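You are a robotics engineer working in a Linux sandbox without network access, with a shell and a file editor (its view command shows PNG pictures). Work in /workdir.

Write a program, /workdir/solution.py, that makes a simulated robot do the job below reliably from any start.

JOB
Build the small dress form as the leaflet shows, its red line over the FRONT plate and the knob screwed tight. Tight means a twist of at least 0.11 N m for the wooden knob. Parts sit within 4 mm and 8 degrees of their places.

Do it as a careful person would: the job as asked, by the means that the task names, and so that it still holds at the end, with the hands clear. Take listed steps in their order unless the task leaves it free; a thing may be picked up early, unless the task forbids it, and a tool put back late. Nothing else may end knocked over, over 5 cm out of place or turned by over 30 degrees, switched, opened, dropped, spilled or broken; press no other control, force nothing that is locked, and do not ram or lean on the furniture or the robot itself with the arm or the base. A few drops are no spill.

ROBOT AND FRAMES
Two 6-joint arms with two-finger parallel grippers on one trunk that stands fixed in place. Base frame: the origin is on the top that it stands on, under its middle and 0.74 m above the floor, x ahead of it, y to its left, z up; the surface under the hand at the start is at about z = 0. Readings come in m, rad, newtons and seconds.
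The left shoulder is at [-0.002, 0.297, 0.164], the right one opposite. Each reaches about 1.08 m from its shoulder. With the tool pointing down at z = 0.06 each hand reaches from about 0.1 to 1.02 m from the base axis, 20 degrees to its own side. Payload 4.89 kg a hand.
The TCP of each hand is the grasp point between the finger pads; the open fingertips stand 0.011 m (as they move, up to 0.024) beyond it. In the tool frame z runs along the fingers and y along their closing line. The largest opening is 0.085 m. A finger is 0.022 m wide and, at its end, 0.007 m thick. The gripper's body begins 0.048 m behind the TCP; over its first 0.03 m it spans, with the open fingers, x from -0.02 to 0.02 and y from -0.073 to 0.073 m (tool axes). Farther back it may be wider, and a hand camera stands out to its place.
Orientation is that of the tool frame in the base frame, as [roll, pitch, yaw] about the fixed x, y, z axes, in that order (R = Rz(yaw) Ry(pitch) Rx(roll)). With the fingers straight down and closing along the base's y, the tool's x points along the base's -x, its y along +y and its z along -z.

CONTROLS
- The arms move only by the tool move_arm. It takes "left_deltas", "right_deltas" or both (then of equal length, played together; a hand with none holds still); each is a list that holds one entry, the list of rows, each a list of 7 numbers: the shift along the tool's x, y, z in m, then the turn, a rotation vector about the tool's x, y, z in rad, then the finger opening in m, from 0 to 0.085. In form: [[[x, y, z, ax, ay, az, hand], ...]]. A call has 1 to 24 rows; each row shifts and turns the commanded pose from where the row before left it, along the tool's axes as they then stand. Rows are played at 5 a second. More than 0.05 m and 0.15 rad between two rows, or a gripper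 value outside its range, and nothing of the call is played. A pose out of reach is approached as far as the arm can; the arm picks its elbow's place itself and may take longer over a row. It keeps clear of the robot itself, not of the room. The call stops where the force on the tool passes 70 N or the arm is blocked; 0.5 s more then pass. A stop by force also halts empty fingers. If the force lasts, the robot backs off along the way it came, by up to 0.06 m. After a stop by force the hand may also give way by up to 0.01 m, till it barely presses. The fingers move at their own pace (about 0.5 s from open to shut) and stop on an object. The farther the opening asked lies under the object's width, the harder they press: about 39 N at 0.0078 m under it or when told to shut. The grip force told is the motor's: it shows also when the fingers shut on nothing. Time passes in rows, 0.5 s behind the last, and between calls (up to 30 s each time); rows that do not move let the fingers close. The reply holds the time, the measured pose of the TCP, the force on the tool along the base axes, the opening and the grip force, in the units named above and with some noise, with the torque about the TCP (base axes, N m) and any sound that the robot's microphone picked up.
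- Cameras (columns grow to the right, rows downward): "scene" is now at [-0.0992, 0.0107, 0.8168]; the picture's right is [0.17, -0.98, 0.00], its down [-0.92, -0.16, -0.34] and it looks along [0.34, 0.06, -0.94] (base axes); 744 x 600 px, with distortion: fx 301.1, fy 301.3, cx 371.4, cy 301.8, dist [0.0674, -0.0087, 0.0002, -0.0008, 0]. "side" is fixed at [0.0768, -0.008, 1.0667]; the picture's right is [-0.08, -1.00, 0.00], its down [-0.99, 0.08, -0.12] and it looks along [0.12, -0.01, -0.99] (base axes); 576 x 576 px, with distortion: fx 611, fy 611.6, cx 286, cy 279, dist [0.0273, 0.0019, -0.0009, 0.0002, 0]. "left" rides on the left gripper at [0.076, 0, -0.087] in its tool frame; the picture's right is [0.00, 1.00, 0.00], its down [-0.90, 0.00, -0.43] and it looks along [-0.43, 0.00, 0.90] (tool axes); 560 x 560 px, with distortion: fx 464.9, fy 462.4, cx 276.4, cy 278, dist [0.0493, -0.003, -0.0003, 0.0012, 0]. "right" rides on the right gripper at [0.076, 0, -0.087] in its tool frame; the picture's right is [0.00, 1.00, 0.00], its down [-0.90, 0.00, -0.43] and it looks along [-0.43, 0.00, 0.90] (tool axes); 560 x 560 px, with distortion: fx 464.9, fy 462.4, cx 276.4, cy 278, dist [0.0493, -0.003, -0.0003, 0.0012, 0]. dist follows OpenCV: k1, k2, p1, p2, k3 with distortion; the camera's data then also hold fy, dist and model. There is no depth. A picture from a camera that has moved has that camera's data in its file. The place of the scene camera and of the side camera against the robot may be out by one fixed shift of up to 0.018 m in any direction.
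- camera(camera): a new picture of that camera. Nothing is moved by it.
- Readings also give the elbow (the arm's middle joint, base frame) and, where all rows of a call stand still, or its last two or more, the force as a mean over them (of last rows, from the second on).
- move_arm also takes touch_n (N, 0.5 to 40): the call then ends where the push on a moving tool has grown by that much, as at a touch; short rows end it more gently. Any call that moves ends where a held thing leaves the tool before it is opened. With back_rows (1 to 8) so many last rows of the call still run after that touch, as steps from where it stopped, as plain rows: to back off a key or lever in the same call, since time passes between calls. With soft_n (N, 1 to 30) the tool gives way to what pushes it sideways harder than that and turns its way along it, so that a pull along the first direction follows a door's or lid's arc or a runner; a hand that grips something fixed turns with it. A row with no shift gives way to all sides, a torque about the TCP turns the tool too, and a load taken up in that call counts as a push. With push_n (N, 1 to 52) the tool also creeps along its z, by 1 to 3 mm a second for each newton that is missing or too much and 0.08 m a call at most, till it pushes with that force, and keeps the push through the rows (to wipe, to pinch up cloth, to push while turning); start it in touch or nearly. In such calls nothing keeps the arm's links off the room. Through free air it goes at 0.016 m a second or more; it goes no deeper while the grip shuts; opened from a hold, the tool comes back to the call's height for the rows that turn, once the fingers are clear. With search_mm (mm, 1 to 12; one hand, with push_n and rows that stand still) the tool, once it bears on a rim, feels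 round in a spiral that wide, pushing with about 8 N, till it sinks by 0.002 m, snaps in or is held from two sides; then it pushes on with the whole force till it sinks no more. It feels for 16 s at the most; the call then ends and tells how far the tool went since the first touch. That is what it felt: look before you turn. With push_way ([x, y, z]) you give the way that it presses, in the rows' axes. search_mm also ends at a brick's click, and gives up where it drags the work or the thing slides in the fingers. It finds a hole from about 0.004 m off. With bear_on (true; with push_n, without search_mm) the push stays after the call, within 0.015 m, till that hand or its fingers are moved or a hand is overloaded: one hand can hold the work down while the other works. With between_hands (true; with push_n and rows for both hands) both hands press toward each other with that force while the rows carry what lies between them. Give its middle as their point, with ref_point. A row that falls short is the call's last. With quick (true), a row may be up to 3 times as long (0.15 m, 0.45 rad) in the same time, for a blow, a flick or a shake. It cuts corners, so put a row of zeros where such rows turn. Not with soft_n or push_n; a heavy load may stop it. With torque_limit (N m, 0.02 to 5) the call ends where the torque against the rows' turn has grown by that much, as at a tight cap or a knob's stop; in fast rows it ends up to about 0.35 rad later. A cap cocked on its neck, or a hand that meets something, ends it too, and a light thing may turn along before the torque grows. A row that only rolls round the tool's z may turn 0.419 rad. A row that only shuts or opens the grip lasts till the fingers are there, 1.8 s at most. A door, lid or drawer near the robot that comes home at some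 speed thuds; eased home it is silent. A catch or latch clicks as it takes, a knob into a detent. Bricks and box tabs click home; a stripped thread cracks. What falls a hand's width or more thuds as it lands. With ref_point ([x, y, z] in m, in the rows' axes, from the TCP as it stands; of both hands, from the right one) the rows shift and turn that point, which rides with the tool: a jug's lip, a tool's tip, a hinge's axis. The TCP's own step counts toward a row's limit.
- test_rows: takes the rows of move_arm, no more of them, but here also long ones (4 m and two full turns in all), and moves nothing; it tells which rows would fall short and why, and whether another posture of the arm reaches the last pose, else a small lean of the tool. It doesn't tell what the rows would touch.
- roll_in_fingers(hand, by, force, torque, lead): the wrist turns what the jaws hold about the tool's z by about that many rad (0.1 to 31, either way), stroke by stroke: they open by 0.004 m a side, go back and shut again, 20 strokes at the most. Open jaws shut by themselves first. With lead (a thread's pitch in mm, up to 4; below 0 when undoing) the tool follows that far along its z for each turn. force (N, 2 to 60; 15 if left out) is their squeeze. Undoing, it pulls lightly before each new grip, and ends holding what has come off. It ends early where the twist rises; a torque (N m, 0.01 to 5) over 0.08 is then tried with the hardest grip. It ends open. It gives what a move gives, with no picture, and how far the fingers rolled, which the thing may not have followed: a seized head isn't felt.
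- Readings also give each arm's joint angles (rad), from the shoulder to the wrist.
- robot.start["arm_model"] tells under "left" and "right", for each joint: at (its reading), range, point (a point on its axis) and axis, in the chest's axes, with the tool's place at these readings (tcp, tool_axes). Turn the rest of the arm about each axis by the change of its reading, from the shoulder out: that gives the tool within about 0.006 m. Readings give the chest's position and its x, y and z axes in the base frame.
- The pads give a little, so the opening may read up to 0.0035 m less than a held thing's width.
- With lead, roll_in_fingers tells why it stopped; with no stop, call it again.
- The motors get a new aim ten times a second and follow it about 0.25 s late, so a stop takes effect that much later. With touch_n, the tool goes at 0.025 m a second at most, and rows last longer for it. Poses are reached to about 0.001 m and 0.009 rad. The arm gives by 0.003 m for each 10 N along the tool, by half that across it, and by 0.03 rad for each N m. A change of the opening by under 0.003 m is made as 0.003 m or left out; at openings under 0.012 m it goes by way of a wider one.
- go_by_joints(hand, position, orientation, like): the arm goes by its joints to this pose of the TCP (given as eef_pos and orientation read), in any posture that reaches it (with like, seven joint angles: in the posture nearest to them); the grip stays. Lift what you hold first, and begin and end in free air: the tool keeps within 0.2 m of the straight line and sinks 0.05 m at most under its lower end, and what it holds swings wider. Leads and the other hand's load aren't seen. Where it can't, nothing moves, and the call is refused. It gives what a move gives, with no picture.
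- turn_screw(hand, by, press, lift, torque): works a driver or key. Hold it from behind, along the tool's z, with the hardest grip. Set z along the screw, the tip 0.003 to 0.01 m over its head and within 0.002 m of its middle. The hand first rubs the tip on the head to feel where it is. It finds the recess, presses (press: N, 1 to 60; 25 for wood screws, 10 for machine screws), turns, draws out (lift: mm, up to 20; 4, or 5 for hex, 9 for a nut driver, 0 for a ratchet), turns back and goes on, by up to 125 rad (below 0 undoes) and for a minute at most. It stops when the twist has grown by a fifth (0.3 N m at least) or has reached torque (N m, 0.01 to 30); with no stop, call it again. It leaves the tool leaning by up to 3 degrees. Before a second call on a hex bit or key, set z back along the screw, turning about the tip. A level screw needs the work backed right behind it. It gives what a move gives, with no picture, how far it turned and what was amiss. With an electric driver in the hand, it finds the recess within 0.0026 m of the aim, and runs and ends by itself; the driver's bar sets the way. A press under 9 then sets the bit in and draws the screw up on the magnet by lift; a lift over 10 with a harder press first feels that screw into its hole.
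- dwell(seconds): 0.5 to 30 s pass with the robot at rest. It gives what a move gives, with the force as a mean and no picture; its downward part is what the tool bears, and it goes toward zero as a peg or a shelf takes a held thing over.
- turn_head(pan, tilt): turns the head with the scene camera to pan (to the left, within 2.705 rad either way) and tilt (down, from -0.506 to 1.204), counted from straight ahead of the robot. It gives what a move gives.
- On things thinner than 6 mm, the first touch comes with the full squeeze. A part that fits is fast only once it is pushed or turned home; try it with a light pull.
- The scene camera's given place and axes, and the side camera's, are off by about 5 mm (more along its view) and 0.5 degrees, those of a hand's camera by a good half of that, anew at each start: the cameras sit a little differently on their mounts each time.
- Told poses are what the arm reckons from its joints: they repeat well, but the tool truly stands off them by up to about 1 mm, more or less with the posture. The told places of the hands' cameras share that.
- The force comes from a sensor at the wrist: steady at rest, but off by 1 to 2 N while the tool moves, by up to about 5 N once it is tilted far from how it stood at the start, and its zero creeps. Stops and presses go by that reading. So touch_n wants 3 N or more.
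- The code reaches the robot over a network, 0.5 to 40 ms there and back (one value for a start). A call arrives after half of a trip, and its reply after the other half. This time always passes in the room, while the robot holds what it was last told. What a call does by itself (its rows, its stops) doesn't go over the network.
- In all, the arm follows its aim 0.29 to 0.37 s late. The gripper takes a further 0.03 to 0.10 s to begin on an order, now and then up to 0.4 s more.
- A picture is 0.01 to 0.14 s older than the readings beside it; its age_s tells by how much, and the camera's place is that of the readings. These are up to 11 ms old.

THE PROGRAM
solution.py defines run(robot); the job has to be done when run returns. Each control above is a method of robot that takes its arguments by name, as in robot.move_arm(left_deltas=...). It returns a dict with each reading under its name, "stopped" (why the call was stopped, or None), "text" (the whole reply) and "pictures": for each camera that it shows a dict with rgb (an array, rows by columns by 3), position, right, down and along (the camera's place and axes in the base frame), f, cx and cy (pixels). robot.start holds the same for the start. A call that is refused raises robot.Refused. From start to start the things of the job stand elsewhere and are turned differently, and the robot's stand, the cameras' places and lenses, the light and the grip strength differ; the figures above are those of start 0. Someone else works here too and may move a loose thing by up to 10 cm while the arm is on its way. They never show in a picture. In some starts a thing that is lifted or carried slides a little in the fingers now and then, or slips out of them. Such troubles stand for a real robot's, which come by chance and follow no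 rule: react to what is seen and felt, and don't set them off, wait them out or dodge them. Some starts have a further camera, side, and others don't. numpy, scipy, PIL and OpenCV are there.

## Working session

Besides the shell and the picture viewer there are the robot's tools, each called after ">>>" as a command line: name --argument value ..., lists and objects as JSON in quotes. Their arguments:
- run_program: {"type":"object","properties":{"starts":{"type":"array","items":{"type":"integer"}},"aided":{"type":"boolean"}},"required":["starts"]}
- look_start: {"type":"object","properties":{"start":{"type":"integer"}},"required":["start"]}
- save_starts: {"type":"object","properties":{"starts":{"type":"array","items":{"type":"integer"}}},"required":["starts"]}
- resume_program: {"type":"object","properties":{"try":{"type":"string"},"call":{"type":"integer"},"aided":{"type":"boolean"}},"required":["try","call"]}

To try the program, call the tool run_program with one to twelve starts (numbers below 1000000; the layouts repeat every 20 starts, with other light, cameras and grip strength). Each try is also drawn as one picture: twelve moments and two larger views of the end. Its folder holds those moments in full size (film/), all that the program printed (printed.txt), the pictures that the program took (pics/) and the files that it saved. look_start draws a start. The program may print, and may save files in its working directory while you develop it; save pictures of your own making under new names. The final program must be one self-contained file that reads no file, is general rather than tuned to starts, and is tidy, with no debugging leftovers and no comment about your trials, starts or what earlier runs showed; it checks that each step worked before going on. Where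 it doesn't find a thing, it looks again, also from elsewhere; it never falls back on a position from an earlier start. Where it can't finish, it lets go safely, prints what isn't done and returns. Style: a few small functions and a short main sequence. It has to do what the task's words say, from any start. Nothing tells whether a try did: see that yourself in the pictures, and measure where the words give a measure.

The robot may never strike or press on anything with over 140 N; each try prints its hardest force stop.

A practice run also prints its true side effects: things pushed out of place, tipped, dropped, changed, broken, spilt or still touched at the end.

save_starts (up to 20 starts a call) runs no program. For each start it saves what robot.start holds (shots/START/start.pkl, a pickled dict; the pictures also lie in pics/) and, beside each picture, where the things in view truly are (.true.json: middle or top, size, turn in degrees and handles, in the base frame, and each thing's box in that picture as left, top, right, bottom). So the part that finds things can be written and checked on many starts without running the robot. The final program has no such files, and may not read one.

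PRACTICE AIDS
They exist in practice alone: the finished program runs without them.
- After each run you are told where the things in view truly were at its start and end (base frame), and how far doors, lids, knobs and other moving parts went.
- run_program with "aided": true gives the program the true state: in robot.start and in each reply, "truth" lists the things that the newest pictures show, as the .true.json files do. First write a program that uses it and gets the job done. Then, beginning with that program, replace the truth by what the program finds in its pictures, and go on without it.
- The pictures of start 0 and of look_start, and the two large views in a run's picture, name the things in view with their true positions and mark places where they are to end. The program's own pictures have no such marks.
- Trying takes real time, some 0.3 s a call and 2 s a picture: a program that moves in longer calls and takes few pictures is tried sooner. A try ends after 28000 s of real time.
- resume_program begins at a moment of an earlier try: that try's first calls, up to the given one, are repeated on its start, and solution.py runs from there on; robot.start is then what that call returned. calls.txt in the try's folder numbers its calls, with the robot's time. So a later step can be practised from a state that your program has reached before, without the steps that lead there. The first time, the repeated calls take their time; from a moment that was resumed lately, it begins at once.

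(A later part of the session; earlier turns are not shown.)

>>> run_program --starts '[285,287,288,289,290,291,292,293,294,295,296,297]'

```text
start 285: the program ran to its end; ended at 1048 s after 415 calls; force stops 0; side effects: none; picture: runs/050_start285/film.png
truly, at the start (base frame, m): iron foot middle [0.174, 0.019, 0.019], turned -71.0 degrees; square pole middle [0.18, 0.297, 0.131], turned -86.0 degrees; pin dish middle [0.17, 0.193, 0.021], turned -86.0 degrees; wooden column middle [0.068, 0.289, 0.029], turned -86.0 degrees; hip piece middle [0.069, -0.156, 0.033], turned -86.0 degrees; waist piece middle [0.076, -0.259, 0.022], turned -86.0 degrees; bust piece middle [0.164, -0.153, 0.046], turned -86.0 degrees; neck plate middle [0.068, 0.221, 0.013], turned -86.0 degrees; arm middle [0.157, -0.278, 0.083], turned -86.0 degrees; arm middle [0.209, -0.274, 0.083], turned -86.0 degrees; wooden knob middle [0.073, 0.155, 0.022], turned -86.0 degrees; dress form leaflet middle [0.396, -0.018, 0.133], turned -95.0 degrees; body parts board middle [0.124, -0.204, 0.067], turned -85.0 degrees
truly, at the end (base frame, m): iron foot middle [0.174, 0.02, 0.019], turned -71.0 degrees; square pole middle [0.174, 0.02, 0.135], turned -72.0 degrees; pin dish middle [0.174, 0.02, 0.044], turned -161.0 degrees; wooden column middle [0.174, 0.02, 0.063], turned -73.0 degrees; hip piece middle [0.175, 0.021, 0.109], turned -73.0 degrees; waist piece middle [0.173, 0.02, 0.148], turned -71.0 degrees; bust piece middle [0.171, 0.02, 0.2], turned -72.0 degrees; neck plate middle [0.174, 0.021, 0.243], turned 108.0 degrees; arm middle [0.19, -0.029, 0.159], turned -72.0 degrees; arm middle [0.158, 0.07, 0.159], turned 108.0 degrees; wooden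 knob middle [0.173, 0.021, 0.262], turned -6.0 degrees

start 287: the program ran to its end; ended at 1125 s after 425 calls; force stops 0; side effects: none; picture: runs/050_start287/film.png
truly, at the start (base frame, m): iron foot middle [0.169, 0.014, 0.019], turned -76.0 degrees; square pole middle [0.181, 0.293, 0.131], turned -90.0 degrees; pin dish middle [0.164, 0.19, 0.021], turned -90.0 degrees; wooden column middle [0.069, 0.293, 0.029], turned -90.0 degrees; hip piece middle [0.053, -0.177, 0.033], turned -76.0 degrees; waist piece middle [0.077, -0.278, 0.022], turned -76.0 degrees; bust piece middle [0.146, -0.158, 0.046], turned -76.0 degrees; neck plate middle [0.064, 0.225, 0.013], turned -90.0 degrees; arm middle [0.16, -0.282, 0.083], turned -76.0 degrees; arm middle [0.209, -0.27, 0.083], turned -76.0 degrees; wooden knob middle [0.064, 0.159, 0.022], turned -90.0 degrees; dress form leaflet middle [0.365, 0.01, 0.133], turned -92.0 degrees; body parts board middle [0.115, -0.215, 0.067], turned -76.0 degrees
truly, at the end (base frame, m): iron foot middle [0.17, 0.016, 0.019], turned -80.0 degrees; square pole middle [0.171, 0.016, 0.135], turned 10.0 degrees; pin dish middle [0.17, 0.016, 0.044], turned -171.0 degrees; wooden column middle [0.17, 0.015, 0.063], turned -81.0 degrees; hip piece middle [0.172, 0.016, 0.109], turned -81.0 degrees; waist piece middle [0.17, 0.016, 0.148], turned -81.0 degrees; bust piece middle [0.167, 0.015, 0.2], turned -82.0 degrees; neck plate middle [0.171, 0.015, 0.243], turned 8.0 degrees; arm middle [0.163, 0.069, 0.159], turned 98.0 degrees; arm middle [0.178, -0.038, 0.159], turned -82.0 degrees; wooden knob middle [0.171, 0.016, 0.262], turned 159.0 degrees

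start 288: the program ran to its end; ended at 1138 s after 437 calls; force stops 0; side effects: none; picture: runs/050_start288/film.png
truly, at the start (base frame, m): iron foot middle [0.146, -0.027, 0.019], turned -79.0 degrees; square pole middle [0.179, 0.297, 0.131], turned -94.0 degrees; pin dish middle [0.154, 0.196, 0.021], turned -94.0 degrees; wooden column middle [0.067, 0.306, 0.029], turned -94.0 degrees; hip piece middle [0.106, -0.187, 0.033], turned -97.0 degrees; waist piece middle [0.092, -0.29, 0.022], turned -99.0 degrees; bust piece middle [0.199, -0.202, 0.046], turned -97.0 degrees; neck plate middle [0.057, 0.238, 0.013], turned -94.0 degrees; arm middle [0.17, -0.324, 0.083], turned -97.0 degrees; arm middle [0.22, -0.33, 0.083], turned -97.0 degrees; wooden knob middle [0.052, 0.173, 0.022], turned -94.0 degrees; dress form leaflet middle [0.396, -0.032, 0.133], turned -103.0 degrees; body parts board middle [0.15, -0.245, 0.067], turned -97.0 degrees
truly, at the end (base frame, m): iron foot middle [0.215, -0.004, 0.019], turned -78.0 degrees; square pole middle [0.215, -0.004, 0.135], turned -80.0 degrees; pin dish middle [0.215, -0.004, 0.044], turned 11.0 degrees; wooden column middle [0.215, -0.004, 0.063], turned -80.0 degrees; hip piece middle [0.216, -0.004, 0.109], turned -80.0 degrees; waist piece middle [0.215, -0.004, 0.148], turned -79.0 degrees; bust piece middle [0.211, -0.005, 0.2], turned -81.0 degrees; neck plate middle [0.215, -0.004, 0.243], turned 99.0 degrees; arm middle [0.224, -0.057, 0.159], turned -81.0 degrees; arm middle [0.207, 0.047, 0.159], turned 99.0 degrees; wooden knob middle [0.215, -0.004, 0.262], turned -139.0 degrees

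start 289: the program ran to its end; ended at 1073 s after 425 calls; force stops 0; side effects: none; picture: runs/050_start289/film.png
truly, at the start (base frame, m): iron foot middle [0.157, -0.025, 0.019], turned -82.0 degrees; square pole middle [0.178, 0.302, 0.131], turned -93.0 degrees; pin dish middle [0.156, 0.2, 0.021], turned -93.0 degrees; wooden column middle [0.066, 0.307, 0.029], turned -93.0 degrees; hip piece middle [0.146, -0.192, 0.033], turned -89.0 degrees; waist piece middle [0.146, -0.296, 0.022], turned -89.0 degrees; bust piece middle [0.241, -0.196, 0.046], turned -89.0 degrees; neck plate middle [0.057, 0.24, 0.013], turned -93.0 degrees; arm middle [0.227, -0.319, 0.083], turned -89.0 degrees; arm middle [0.276, -0.319, 0.083], turned -89.0 degrees; wooden knob middle [0.054, 0.174, 0.022], turned -93.0 degrees; dress form leaflet middle [0.409, -0.024, 0.133], turned -93.0 degrees; body parts board middle [0.196, -0.244, 0.067], turned -89.0 degrees; stand parts board middle [0.112, 0.237, 0.017], turned -93.0 degrees
truly, at the end (base frame, m): iron foot middle [0.157, -0.025, 0.019], turned -82.0 degrees; square pole middle [0.157, -0.025, 0.135], turned 7.0 degrees; pin dish middle [0.157, -0.025, 0.044], turned -83.0 degrees; wooden column middle [0.156, -0.025, 0.063], turned -83.0 degrees; hip piece middle [0.158, -0.025, 0.109], turned -84.0 degrees; waist piece middle [0.156, -0.025, 0.148], turned -85.0 degrees; bust piece middle [0.153, -0.025, 0.2], turned -84.0 degrees; neck plate middle [0.157, -0.024, 0.243], turned 6.0 degrees; arm middle [0.162, -0.076, 0.159], turned -84.0 degrees; arm middle [0.151, 0.028, 0.159], turned 96.0 degrees; wooden knob middle [0.157, -0.024, 0.262], turned -20.0 degrees

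start 290: the program ran to its end; ended at 1193 s after 457 calls; force stops 0; side effects: none; picture: runs/050_start290/film.png
truly, at the start (base frame, m): iron foot middle [0.168, 0.003, 0.019], turned -105.0 degrees; square pole middle [0.182, 0.291, 0.131], turned -89.0 degrees; pin dish middle [0.167, 0.188, 0.021], turned -89.0 degrees; wooden column middle [0.07, 0.289, 0.029], turned -89.0 degrees; hip piece middle [0.086, -0.154, 0.033], turned -90.0 degrees; waist piece middle [0.087, -0.258, 0.022], turned -88.0 degrees; bust piece middle [0.181, -0.156, 0.046], turned -89.0 degrees; neck plate middle [0.066, 0.221, 0.013], turned -89.0 degrees; arm middle [0.169, -0.281, 0.083], turned -88.0 degrees; arm middle [0.218, -0.279, 0.083], turned -88.0 degrees; wooden knob middle [0.067, 0.155, 0.022], turned -89.0 degrees; dress form leaflet middle [0.403, -0.035, 0.133], turned -79.0 degrees; body parts board middle [0.137, -0.205, 0.067], turned -88.0 degrees
truly, at the end (base frame, m): iron foot middle [0.168, 0.003, 0.019], turned -105.0 degrees; square pole middle [0.167, 0.002, 0.135], turned -106.0 degrees; pin dish middle [0.168, 0.003, 0.044], turned 75.0 degrees; wooden column middle [0.167, 0.003, 0.063], turned -106.0 degrees; hip piece middle [0.169, 0.002, 0.109], turned -107.0 degrees; waist piece middle [0.167, 0.002, 0.148], turned -108.0 degrees; bust piece middle [0.164, 0.003, 0.2], turned -107.0 degrees; neck plate middle [0.167, 0.002, 0.243], turned -107.0 degrees; arm middle [0.183, 0.054, 0.159], turned 74.0 degrees; arm middle [0.152, -0.048, 0.159], turned -107.0 degrees; wooden knob middle [0.167, 0.002, 0.262], turned -46.0 degrees

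start 291: the program ran to its end; ended at 1146 s after 439 calls; force stops 0; side effects: none; picture: runs/050_start291/film.png
truly, at the start (base frame, m): iron foot middle [0.138, 0.028, 0.019], turned -88.0 degrees; square pole middle [0.181, 0.293, 0.131], turned -90.0 degrees; pin dish middle [0.164, 0.19, 0.021], turned -90.0 degrees; wooden column middle [0.069, 0.293, 0.029], turned -90.0 degrees; hip piece middle [0.105, -0.16, 0.033], turned -92.0 degrees; waist piece middle [0.101, -0.265, 0.022], turned -92.0 degrees; bust piece middle [0.2, -0.167, 0.046], turned -92.0 degrees; neck plate middle [0.064, 0.225, 0.013], turned -90.0 degrees; arm middle [0.18, -0.29, 0.083], turned -92.0 degrees; arm middle [0.231, -0.292, 0.083], turned -92.0 degrees; wooden knob middle [0.064, 0.159, 0.022], turned -90.0 degrees; dress form leaflet middle [0.39, -0.013, 0.133], turned -86.0 degrees; body parts board middle [0.154, -0.214, 0.067], turned -92.0 degrees
truly, at the end (base frame, m): iron foot middle [0.218, -0.011, 0.019], turned -89.0 degrees; square pole middle [0.218, -0.011, 0.135], turned -90.0 degrees; pin dish middle [0.218, -0.011, 0.044], turned -180.0 degrees; wooden column middle [0.218, -0.011, 0.063], turned -90.0 degrees; hip piece middle [0.219, -0.011, 0.109], turned -90.0 degrees; waist piece middle [0.218, -0.011, 0.148], turned -90.0 degrees; bust piece middle [0.214, -0.011, 0.2], turned -90.0 degrees; neck plate middle [0.218, -0.011, 0.243], turned -1.0 degrees; arm middle [0.218, -0.065, 0.159], turned -90.0 degrees; arm middle [0.218, 0.042, 0.159], turned 90.0 degrees; wooden knob middle [0.218, -0.011, 0.262], turned 149.0 degrees

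start 292: the program ran to its end; ended at 1064 s after 409 calls; force stops 0; side effects: none; picture: runs/050_start292/film.png
truly, at the start (base frame, m): iron foot middle [0.162, -0.038, 0.019], turned -86.0 degrees; square pole middle [0.182, 0.291, 0.131], turned -90.0 degrees; pin dish middle [0.164, 0.188, 0.021], turned -90.0 degrees; wooden column middle [0.07, 0.292, 0.029], turned -90.0 degrees; hip piece middle [0.073, -0.176, 0.033], turned -89.0 degrees; waist piece middle [0.074, -0.28, 0.022], turned -89.0 degrees; bust piece middle [0.168, -0.178, 0.046], turned -88.0 degrees; neck plate middle [0.064, 0.224, 0.013], turned -90.0 degrees; arm middle [0.155, -0.302, 0.083], turned -88.0 degrees; arm middle [0.205, -0.301, 0.083], turned -88.0 degrees; wooden knob middle [0.064, 0.158, 0.022], turned -90.0 degrees; dress form leaflet middle [0.375, -0.037, 0.133], turned -82.0 degrees
truly, at the end (base frame, m): iron foot middle [0.162, -0.038, 0.019], turned -86.0 degrees; square pole middle [0.163, -0.038, 0.135], turned -86.0 degrees; pin dish middle [0.162, -0.038, 0.044], turned -87.0 degrees; wooden column middle [0.163, -0.038, 0.063], turned 94.0 degrees; hip piece middle [0.164, -0.038, 0.109], turned -87.0 degrees; waist piece middle [0.163, -0.038, 0.148], turned -86.0 degrees; bust piece middle [0.16, -0.039, 0.2], turned -86.0 degrees; neck plate middle [0.164, -0.038, 0.243], turned 3.0 degrees; arm middle [0.16, 0.016, 0.159], turned 94.0 degrees; arm middle [0.167, -0.091, 0.159], turned -86.0 degrees; wooden knob middle [0.164, -0.038, 0.262], turned -27.0 degrees

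start 293: the program ran to its end; ended at 1156 s after 429 calls; force stops 0; side effects: none; picture: runs/050_start293/film.png
truly, at the start (base frame, m): iron foot middle [0.151, -0.006, 0.019], turned -118.0 degrees; square pole middle [0.182, 0.303, 0.131], turned -90.0 degrees; pin dish middle [0.166, 0.2, 0.021], turned -90.0 degrees; wooden column middle [0.07, 0.302, 0.029], turned -90.0 degrees; hip piece middle [0.25, -0.274, 0.033], turned -63.0 degrees; waist piece middle [0.296, -0.367, 0.022], turned -63.0 degrees; bust piece middle [0.337, -0.234, 0.046], turned -62.0 degrees; neck plate middle [0.066, 0.234, 0.013], turned -90.0 degrees; arm middle [0.378, -0.352, 0.083], turned -63.0 degrees; arm middle [0.422, -0.33, 0.083], turned -63.0 degrees; wooden knob middle [0.066, 0.168, 0.022], turned -90.0 degrees; dress form leaflet middle [0.417, 0.046, 0.133], turned -77.0 degrees; body parts board middle [0.318, -0.297, 0.067], turned -63.0 degrees
truly, at the end (base frame, m): iron foot middle [0.151, -0.006, 0.019], turned -118.0 degrees; square pole middle [0.152, -0.006, 0.135], turned -118.0 degrees; pin dish middle [0.151, -0.006, 0.044], turned -119.0 degrees; wooden column middle [0.152, -0.006, 0.063], turned 61.0 degrees; hip piece middle [0.153, -0.007, 0.109], turned -119.0 degrees; waist piece middle [0.152, -0.006, 0.148], turned -118.0 degrees; bust piece middle [0.149, -0.004, 0.2], turned -119.0 degrees; neck plate middle [0.152, -0.006, 0.243], turned 61.0 degrees; arm middle [0.127, -0.053, 0.159], turned -118.0 degrees; arm middle [0.177, 0.04, 0.159], turned 61.0 degrees; wooden knob middle [0.152, -0.006, 0.262], turned -167.0 degrees

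start 294: the program ran to its end; ended at 1139 s after 452 calls; force stops 0; side effects: none; picture: runs/050_start294/film.png
truly, at the start (base frame, m): iron foot middle [0.158, -0.026, 0.019], turned -107.0 degrees; square pole middle [0.181, 0.293, 0.131], turned -90.0 degrees; pin dish middle [0.164, 0.19, 0.021], turned -90.0 degrees; wooden column middle [0.069, 0.293, 0.029], turned -90.0 degrees; hip piece middle [0.073, -0.176, 0.033], turned -89.0 degrees; waist piece middle [0.074, -0.28, 0.022], turned -89.0 degrees; bust piece middle [0.168, -0.178, 0.046], turned -88.0 degrees; neck plate middle [0.064, 0.225, 0.013], turned -90.0 degrees; arm middle [0.155, -0.302, 0.083], turned -88.0 degrees; arm middle [0.205, -0.301, 0.083], turned -88.0 degrees; wooden knob middle [0.064, 0.159, 0.022], turned -90.0 degrees; dress form leaflet middle [0.412, 0.006, 0.133], turned -97.0 degrees; body parts board middle [0.125, -0.227, 0.067], turned -88.0 degrees
truly, at the end (base frame, m): iron foot middle [0.158, -0.026, 0.019], turned -108.0 degrees; square pole middle [0.159, -0.025, 0.135], turned -109.0 degrees; pin dish middle [0.158, -0.026, 0.044], turned -109.0 degrees; wooden column middle [0.158, -0.025, 0.063], turned 71.0 degrees; hip piece middle [0.16, -0.026, 0.109], turned -109.0 degrees; waist piece middle [0.159, -0.025, 0.148], turned -109.0 degrees; bust piece middle [0.156, -0.023, 0.2], turned -109.0 degrees; neck plate middle [0.16, -0.024, 0.243], turned 161.0 degrees; arm middle [0.177, 0.026, 0.159], turned 71.0 degrees; arm middle [0.143, -0.074, 0.159], turned -109.0 degrees; wooden knob middle [0.16, -0.024, 0.262], turned 12.0 degrees

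start 295: the program ran to its end; ended at 1205 s after 469 calls; force stops 0; side effects: none; picture: runs/050_start295/film.png
truly, at the start (base frame, m): iron foot middle [0.143, 0.024, 0.019], turned -80.0 degrees; square pole middle [0.181, 0.303, 0.131], turned -90.0 degrees; pin dish middle [0.163, 0.2, 0.021], turned -90.0 degrees; wooden column middle [0.069, 0.303, 0.029], turned -90.0 degrees; hip piece middle [0.11, -0.187, 0.033], turned -96.0 degrees; waist piece middle [0.097, -0.29, 0.022], turned -96.0 degrees; bust piece middle [0.204, -0.201, 0.046], turned -96.0 degrees; neck plate middle [0.063, 0.235, 0.013], turned -90.0 degrees; arm middle [0.174, -0.322, 0.083], turned -96.0 degrees; arm middle [0.225, -0.328, 0.083], turned -96.0 degrees; wooden knob middle [0.063, 0.169, 0.022], turned -90.0 degrees; dress form leaflet middle [0.368, -0.006, 0.133], turned -84.0 degrees; body parts board middle [0.154, -0.244, 0.067], turned -96.0 degrees
truly, at the end (base frame, m): iron foot middle [0.151, -0.041, 0.019], turned -80.0 degrees; square pole middle [0.151, -0.04, 0.135], turned -82.0 degrees; pin dish middle [0.151, -0.041, 0.044], turned 99.0 degrees; wooden column middle [0.151, -0.041, 0.063], turned -82.0 degrees; hip piece middle [0.152, -0.04, 0.109], turned -82.0 degrees; waist piece middle [0.151, -0.04, 0.148], turned -82.0 degrees; bust piece middle [0.148, -0.04, 0.2], turned -83.0 degrees; neck plate middle [0.151, -0.039, 0.243], turned 7.0 degrees; arm middle [0.158, -0.094, 0.159], turned -83.0 degrees; arm middle [0.145, 0.012, 0.159], turned 97.0 degrees; wooden knob middle [0.151, -0.039, 0.262], turned -22.0 degrees

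start 296: the program ran to its end; ended at 1220 s after 454 calls; force stops 0; side effects: none; picture: runs/050_start296/film.png
truly, at the start (base frame, m): iron foot middle [0.139, 0.008, 0.019], turned -93.0 degrees; square pole middle [0.175, 0.295, 0.131], turned -92.0 degrees; pin dish middle [0.155, 0.193, 0.021], turned -92.0 degrees; wooden column middle [0.063, 0.299, 0.029], turned -92.0 degrees; hip piece middle [0.091, -0.182, 0.033], turned -69.0 degrees; waist piece middle [0.126, -0.28, 0.022], turned -69.0 degrees; bust piece middle [0.181, -0.151, 0.046], turned -71.0 degrees; neck plate middle [0.056, 0.231, 0.013], turned -92.0 degrees; arm middle [0.21, -0.273, 0.083], turned -69.0 degrees; arm middle [0.256, -0.256, 0.083], turned -69.0 degrees; wooden knob middle [0.054, 0.165, 0.022], turned -92.0 degrees; dress form leaflet middle [0.386, -0.008, 0.133], turned -99.0 degrees; body parts board middle [0.156, -0.212, 0.067], turned -69.0 degrees
truly, at the end (base frame, m): iron foot middle [0.139, 0.008, 0.019], turned -93.0 degrees; square pole middle [0.14, 0.008, 0.135], turned -93.0 degrees; pin dish middle [0.139, 0.008, 0.044], turned -93.0 degrees; wooden column middle [0.14, 0.008, 0.063], turned -3.0 degrees; hip piece middle [0.141, 0.008, 0.109], turned -94.0 degrees; waist piece middle [0.139, 0.008, 0.148], turned -94.0 degrees; bust piece middle [0.136, 0.008, 0.2], turned -94.0 degrees; neck plate middle [0.139, 0.008, 0.243], turned 86.0 degrees; arm middle [0.136, -0.044, 0.159], turned -93.0 degrees; arm middle [0.143, 0.061, 0.159], turned 87.0 degrees; wooden knob middle [0.14, 0.008, 0.262], turned 147.0 degrees

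start 297: the program ran to its end; ended at 1610 s after 595 calls; force stops 0; side effects: none; picture: runs/050_start297/film.png
truly, at the start (base frame, m): iron foot middle [0.169, -0.011, 0.019], turned -76.0 degrees; square pole middle [0.181, 0.293, 0.131], turned -90.0 degrees; pin dish middle [0.164, 0.19, 0.021], turned -90.0 degrees; wooden column middle [0.069, 0.293, 0.029], turned -90.0 degrees; hip piece middle [0.076, -0.156, 0.033], turned -89.0 degrees; waist piece middle [0.076, -0.26, 0.022], turned -89.0 degrees; bust piece middle [0.171, -0.158, 0.046], turned -89.0 degrees; neck plate middle [0.064, 0.225, 0.013], turned -90.0 degrees; arm middle [0.157, -0.283, 0.083], turned -89.0 degrees; arm middle [0.207, -0.281, 0.083], turned -89.0 degrees; wooden knob middle [0.064, 0.159, 0.022], turned -90.0 degrees; dress form leaflet middle [0.359, -0.003, 0.133], turned -91.0 degrees; body parts board middle [0.127, -0.207, 0.067], turned -89.0 degrees
truly, at the end (base frame, m): iron foot middle [0.169, -0.01, 0.019], turned -76.0 degrees; square pole middle [0.17, -0.011, 0.135], turned 103.0 degrees; pin dish middle [0.169, -0.011, 0.044], turned -77.0 degrees; wooden column middle [0.169, -0.01, 0.063], turned -77.0 degrees; hip piece middle [0.171, -0.01, 0.109], turned -78.0 degrees; waist piece middle [0.17, -0.011, 0.148], turned -77.0 degrees; bust piece middle [0.167, -0.012, 0.2], turned -78.0 degrees; neck plate middle [0.17, -0.011, 0.243], turned 11.0 degrees; arm middle [0.159, 0.042, 0.159], turned 101.0 degrees; arm middle [0.181, -0.062, 0.159], turned -78.0 degrees; wooden knob middle [0.171, -0.011, 0.262], turned 107.0 degrees
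```

```bash
cd /workdir; ls runs | tail -15; for d in runs/050_*; do echo "== $d"; cat $d/printed.txt | head; wc -l $d/calls.txt; done; ls runs/050_start297; python3 -c "import ast;ast.parse(open('solution.py').read());print('ok')"; wc -l solution.py
```

```text
047_start284
048_start283
049_start263
050_start285
050_start287
050_start288
050_start289
050_start290
050_start291
050_start292
050_start293
050_start294
050_start295
050_start296
050_start297
== runs/050_start285
415 runs/050_start285/calls.txt
== runs/050_start287
425 runs/050_start287/calls.txt
== runs/050_start288
437 runs/050_start288/calls.txt
== runs/050_start289
425 runs/050_start289/calls.txt
== runs/050_start290
457 runs/050_start290/calls.txt
== runs/050_start291
439 runs/050_start291/calls.txt
== runs/050_start292
409 runs/050_start292/calls.txt
== runs/050_start293
429 runs/050_start293/calls.txt
== runs/050_start294
452 runs/050_start294/calls.txt
== runs/050_start295
469 runs/050_start295/calls.txt
== runs/050_start296
454 runs/050_start296/calls.txt
== runs/050_start297
595 runs/050_start297/calls.txt
calls.txt
film
film.png
pics
printed.txt
solution.py
ok
1641 solution.py
```

```bash
cd /workdir; head -30 runs/050_start297/calls.txt | cut -c1-220; for d in runs/050_*; do echo "$d $(grep -ciE 'thud|left the|slip|leaves' $d/calls.txt)"; done; grep -iE 'thud|left the|slip|leaves' runs/050_*/calls.txt | cut -c1-260 | head -40
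```

```text
1 1.2 s move_arm
2 2.7 s move_arm
3 7.7 s move_arm
4 8.8 s move_arm
5 10.3 s move_arm
6 15.3 s move_arm
7 19.6 s move_arm
8 19.7 s camera
9 22.5 s move_arm
10 22.5 s camera
11 24.7 s move_arm
12 24.7 s camera
13 58.0 s move_arm
14 58.0 s camera
15 62.3 s move_arm
16 62.3 s camera
17 66.5 s move_arm
18 66.5 s camera
19 70.0 s move_arm
20 70.0 s camera
21 76.3 s move_arm
22 78.2 s move_arm
23 83.9 s move_arm
24 85.6 s move_arm
25 85.7 s camera
26 89.8 s move_arm
27 89.8 s camera
28 95.1 s move_arm
29 95.2 s camera
30 98.1 s move_arm
runs/050_start285 0
runs/050_start287 0
runs/050_start288 0
runs/050_start289 0
runs/050_start290 0
runs/050_start291 0
runs/050_start292 0
runs/050_start293 0
runs/050_start294 0
runs/050_start295 0
runs/050_start296 0
runs/050_start297 0
```

View /workdir/runs/050_start297/film.png

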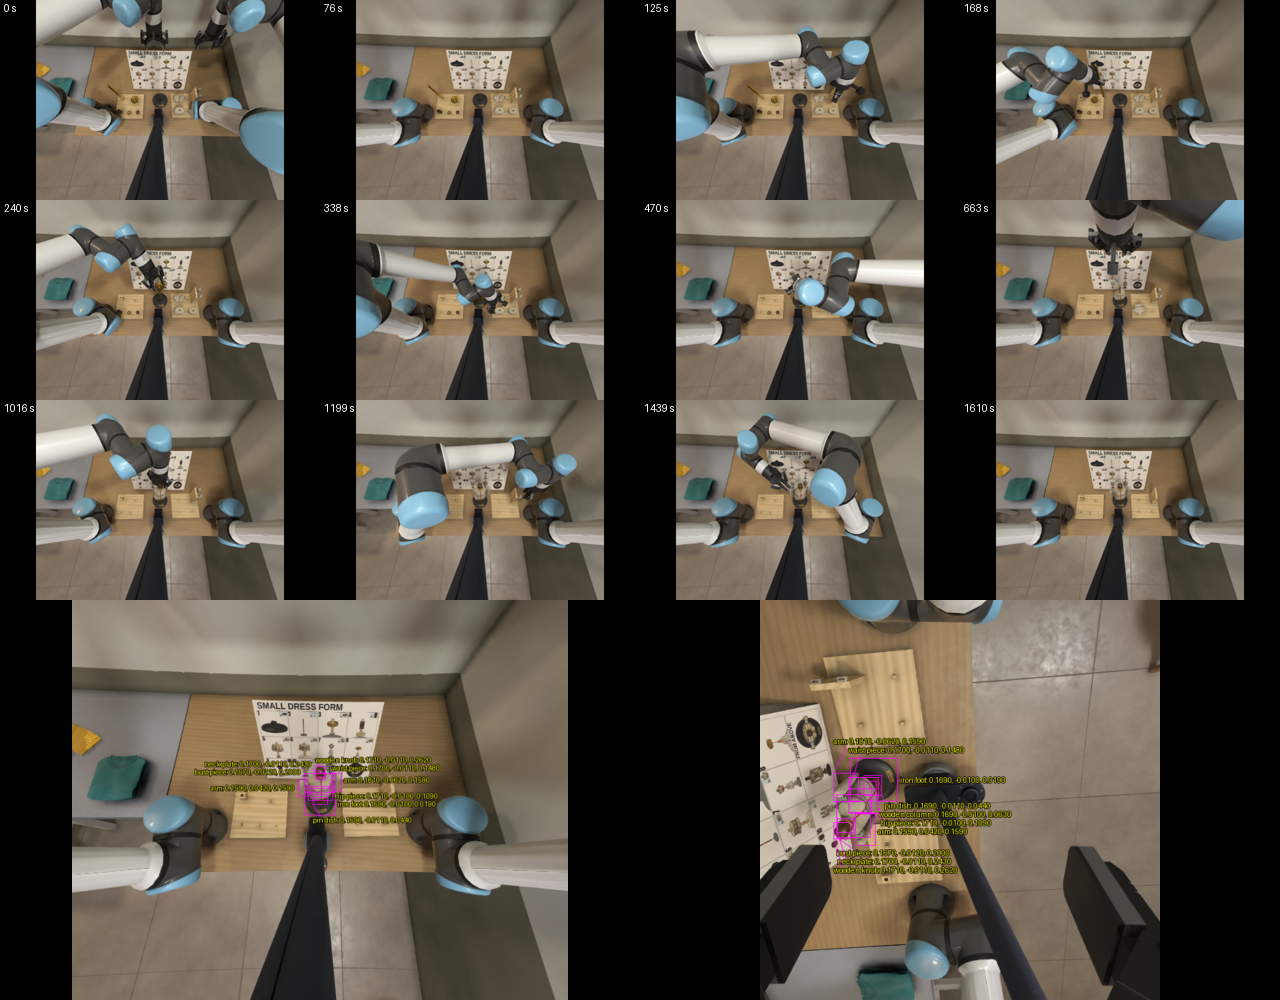

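```bash
cd /workdir; awk '{print $1,$2,$4}' runs/050_start297/calls.txt | awk '$3!="move_arm" && $3!="camera"' | head -60; ls runs/050_start297/pics | wc -l; ls runs/050_start297/pics | grep -v json | tr '\n' ' ' | cut -c1-3000; echo; for d in runs/050_*; do echo "$d $(tail -1 $d/calls.txt) scene:$(ls $d/pics | grep -c 'scene.png')"; done
```

```text
50 151.3 dwell
54 158.2 dwell
56 161.8 dwell
80 213.6 dwell
84 220.5 dwell
86 224.0 dwell
114 283.9 dwell
118 290.8 dwell
120 294.3 dwell
146 349.7 dwell
150 356.6 dwell
152 360.1 dwell
172 412.8 dwell
176 419.7 dwell
178 423.2 dwell
205 489.5 dwell
209 496.4 dwell
211 499.9 dwell
239 560.5 dwell
243 567.4 dwell
245 571.0 dwell
270 676.8 dwell
274 683.7 dwell
276 687.3 dwell
303 790.5 dwell
307 797.4 dwell
309 801.0 dwell
335 863.1 dwell
339 870.0 dwell
341 873.5 dwell
366 924.4 dwell
370 931.3 dwell
372 934.8 dwell
382 1015.9 roll_in_fingers
383 1079.1 roll_in_fingers
384 1115.5 roll_in_fingers
397 1140.8 dwell
402 1148.8 dwell
404 1152.3 dwell
428 1199.4 dwell
433 1207.4 dwell
435 1210.9 dwell
459 1301.4 dwell
463 1308.3 dwell
465 1311.8 dwell
485 1371.6 dwell
489 1378.6 dwell
491 1382.1 dwell
565 1543.8 dwell
569 1550.7 dwell
571 1555.8 dwell
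330
000_left.png 000_right.png 000_scene.png 000_side.png 010_right.png 013_right.png 015_right.png 018_right.png 020_right.png 023_right.png 025_right.png 032_left.png 035_left.png 038_left.png 040_left.png 043_left.png 045_left.png 048_left.png 050_left.png 053_left.png 055_left.png 058_left.png 063_left.png 072_left.png 073_left.png 077_left.png 080_left.png 090_left.png 092_left.png 095_left.png 098_left.png 107_left.png 108_left.png 111_left.png 114_left.png 127_left.png 129_left.png 133_left.png 137_left.png 146_left.png 147_left.png 149_left.png 153_left.png 165_left.png 167_left.png 170_left.png 173_left.png 182_left.png 185_left.png 193_left.png 195_left.png 197_left.png 202_left.png 211_left.png 212_left.png 214_left.png 217_left.png 230_right.png 232_right.png 234_right.png 238_right.png 247_right.png 248_right.png 250_right.png 253_right.png 264_right.png 266_right.png 268_right.png 275_left.png 283_left.png 284_left.png 291_left.png 293_left.png 295_left.png 298_left.png 300_left.png 309_right.png 317_right.png 321_right.png 328_right.png 330_right.png 333_right.png 335_right.png 337_right.png 344_left.png 352_left.png 353_left.png 358_left.png 361_left.png 370_left.png 372_left.png 374_left.png 378_left.png 386_left.png 387_left.png 390_left.png 393_left.png 401_left.png 403_left.png 406_left.png 410_left.png 418_left.png 419_left.png 422_left.png 425_left.png 436_left.png 438_left.png 440_left.png 444_left.png 453_left.png 454_left.png 456_left.png 459_left.png 467_left.png 469_left.png 471_left.png 475_left.png 485_left.png 486_left.png 492_left.png 494_left.png 496_left.png 501_right.png 503_right.png 508_right.png 516_right.png 519_right.png 526_right.png 528_right.png 530_right.png 535_right.png 543_right.png 544_right.png 546_right.png 549_right.png 553_right.png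 555_right.png 558_right.png 562_right.png 564_right.png 567_right.png 571_right.png 573_right.png 576_right.png 585_right.png 587_right.png 589_right.png 591_right.png 595_left.png 597_left.png 600_left.png 603_left.png 605_left.png 607_left.png 611_left.png 613_left.png 617_left.png 625_left.png 626_left.png 628_left.png 631_left.png 639_left.png 641_left.png 643_left.png 647_left.png 

runs/050_start285 415 1047.5 s move_arm scene:1
runs/050_start287 425 1125.2 s move_arm scene:1
runs/050_start288 437 1137.9 s move_arm scene:1
runs/050_start289 425 1072.5 s move_arm scene:1
runs/050_start290 457 1193.2 s move_arm scene:1
runs/050_start291 439 1146.3 s move_arm scene:1
runs/050_start292 409 1063.8 s move_arm scene:1
runs/050_start293 429 1156.3 s move_arm scene:1
runs/050_start294 452 1138.7 s move_arm scene:1
runs/050_start295 469 1204.5 s move_arm scene:1
runs/050_start296 454 1219.8 s move_arm scene:1
runs/050_start297 595 1610.0 s move_arm scene:1
```

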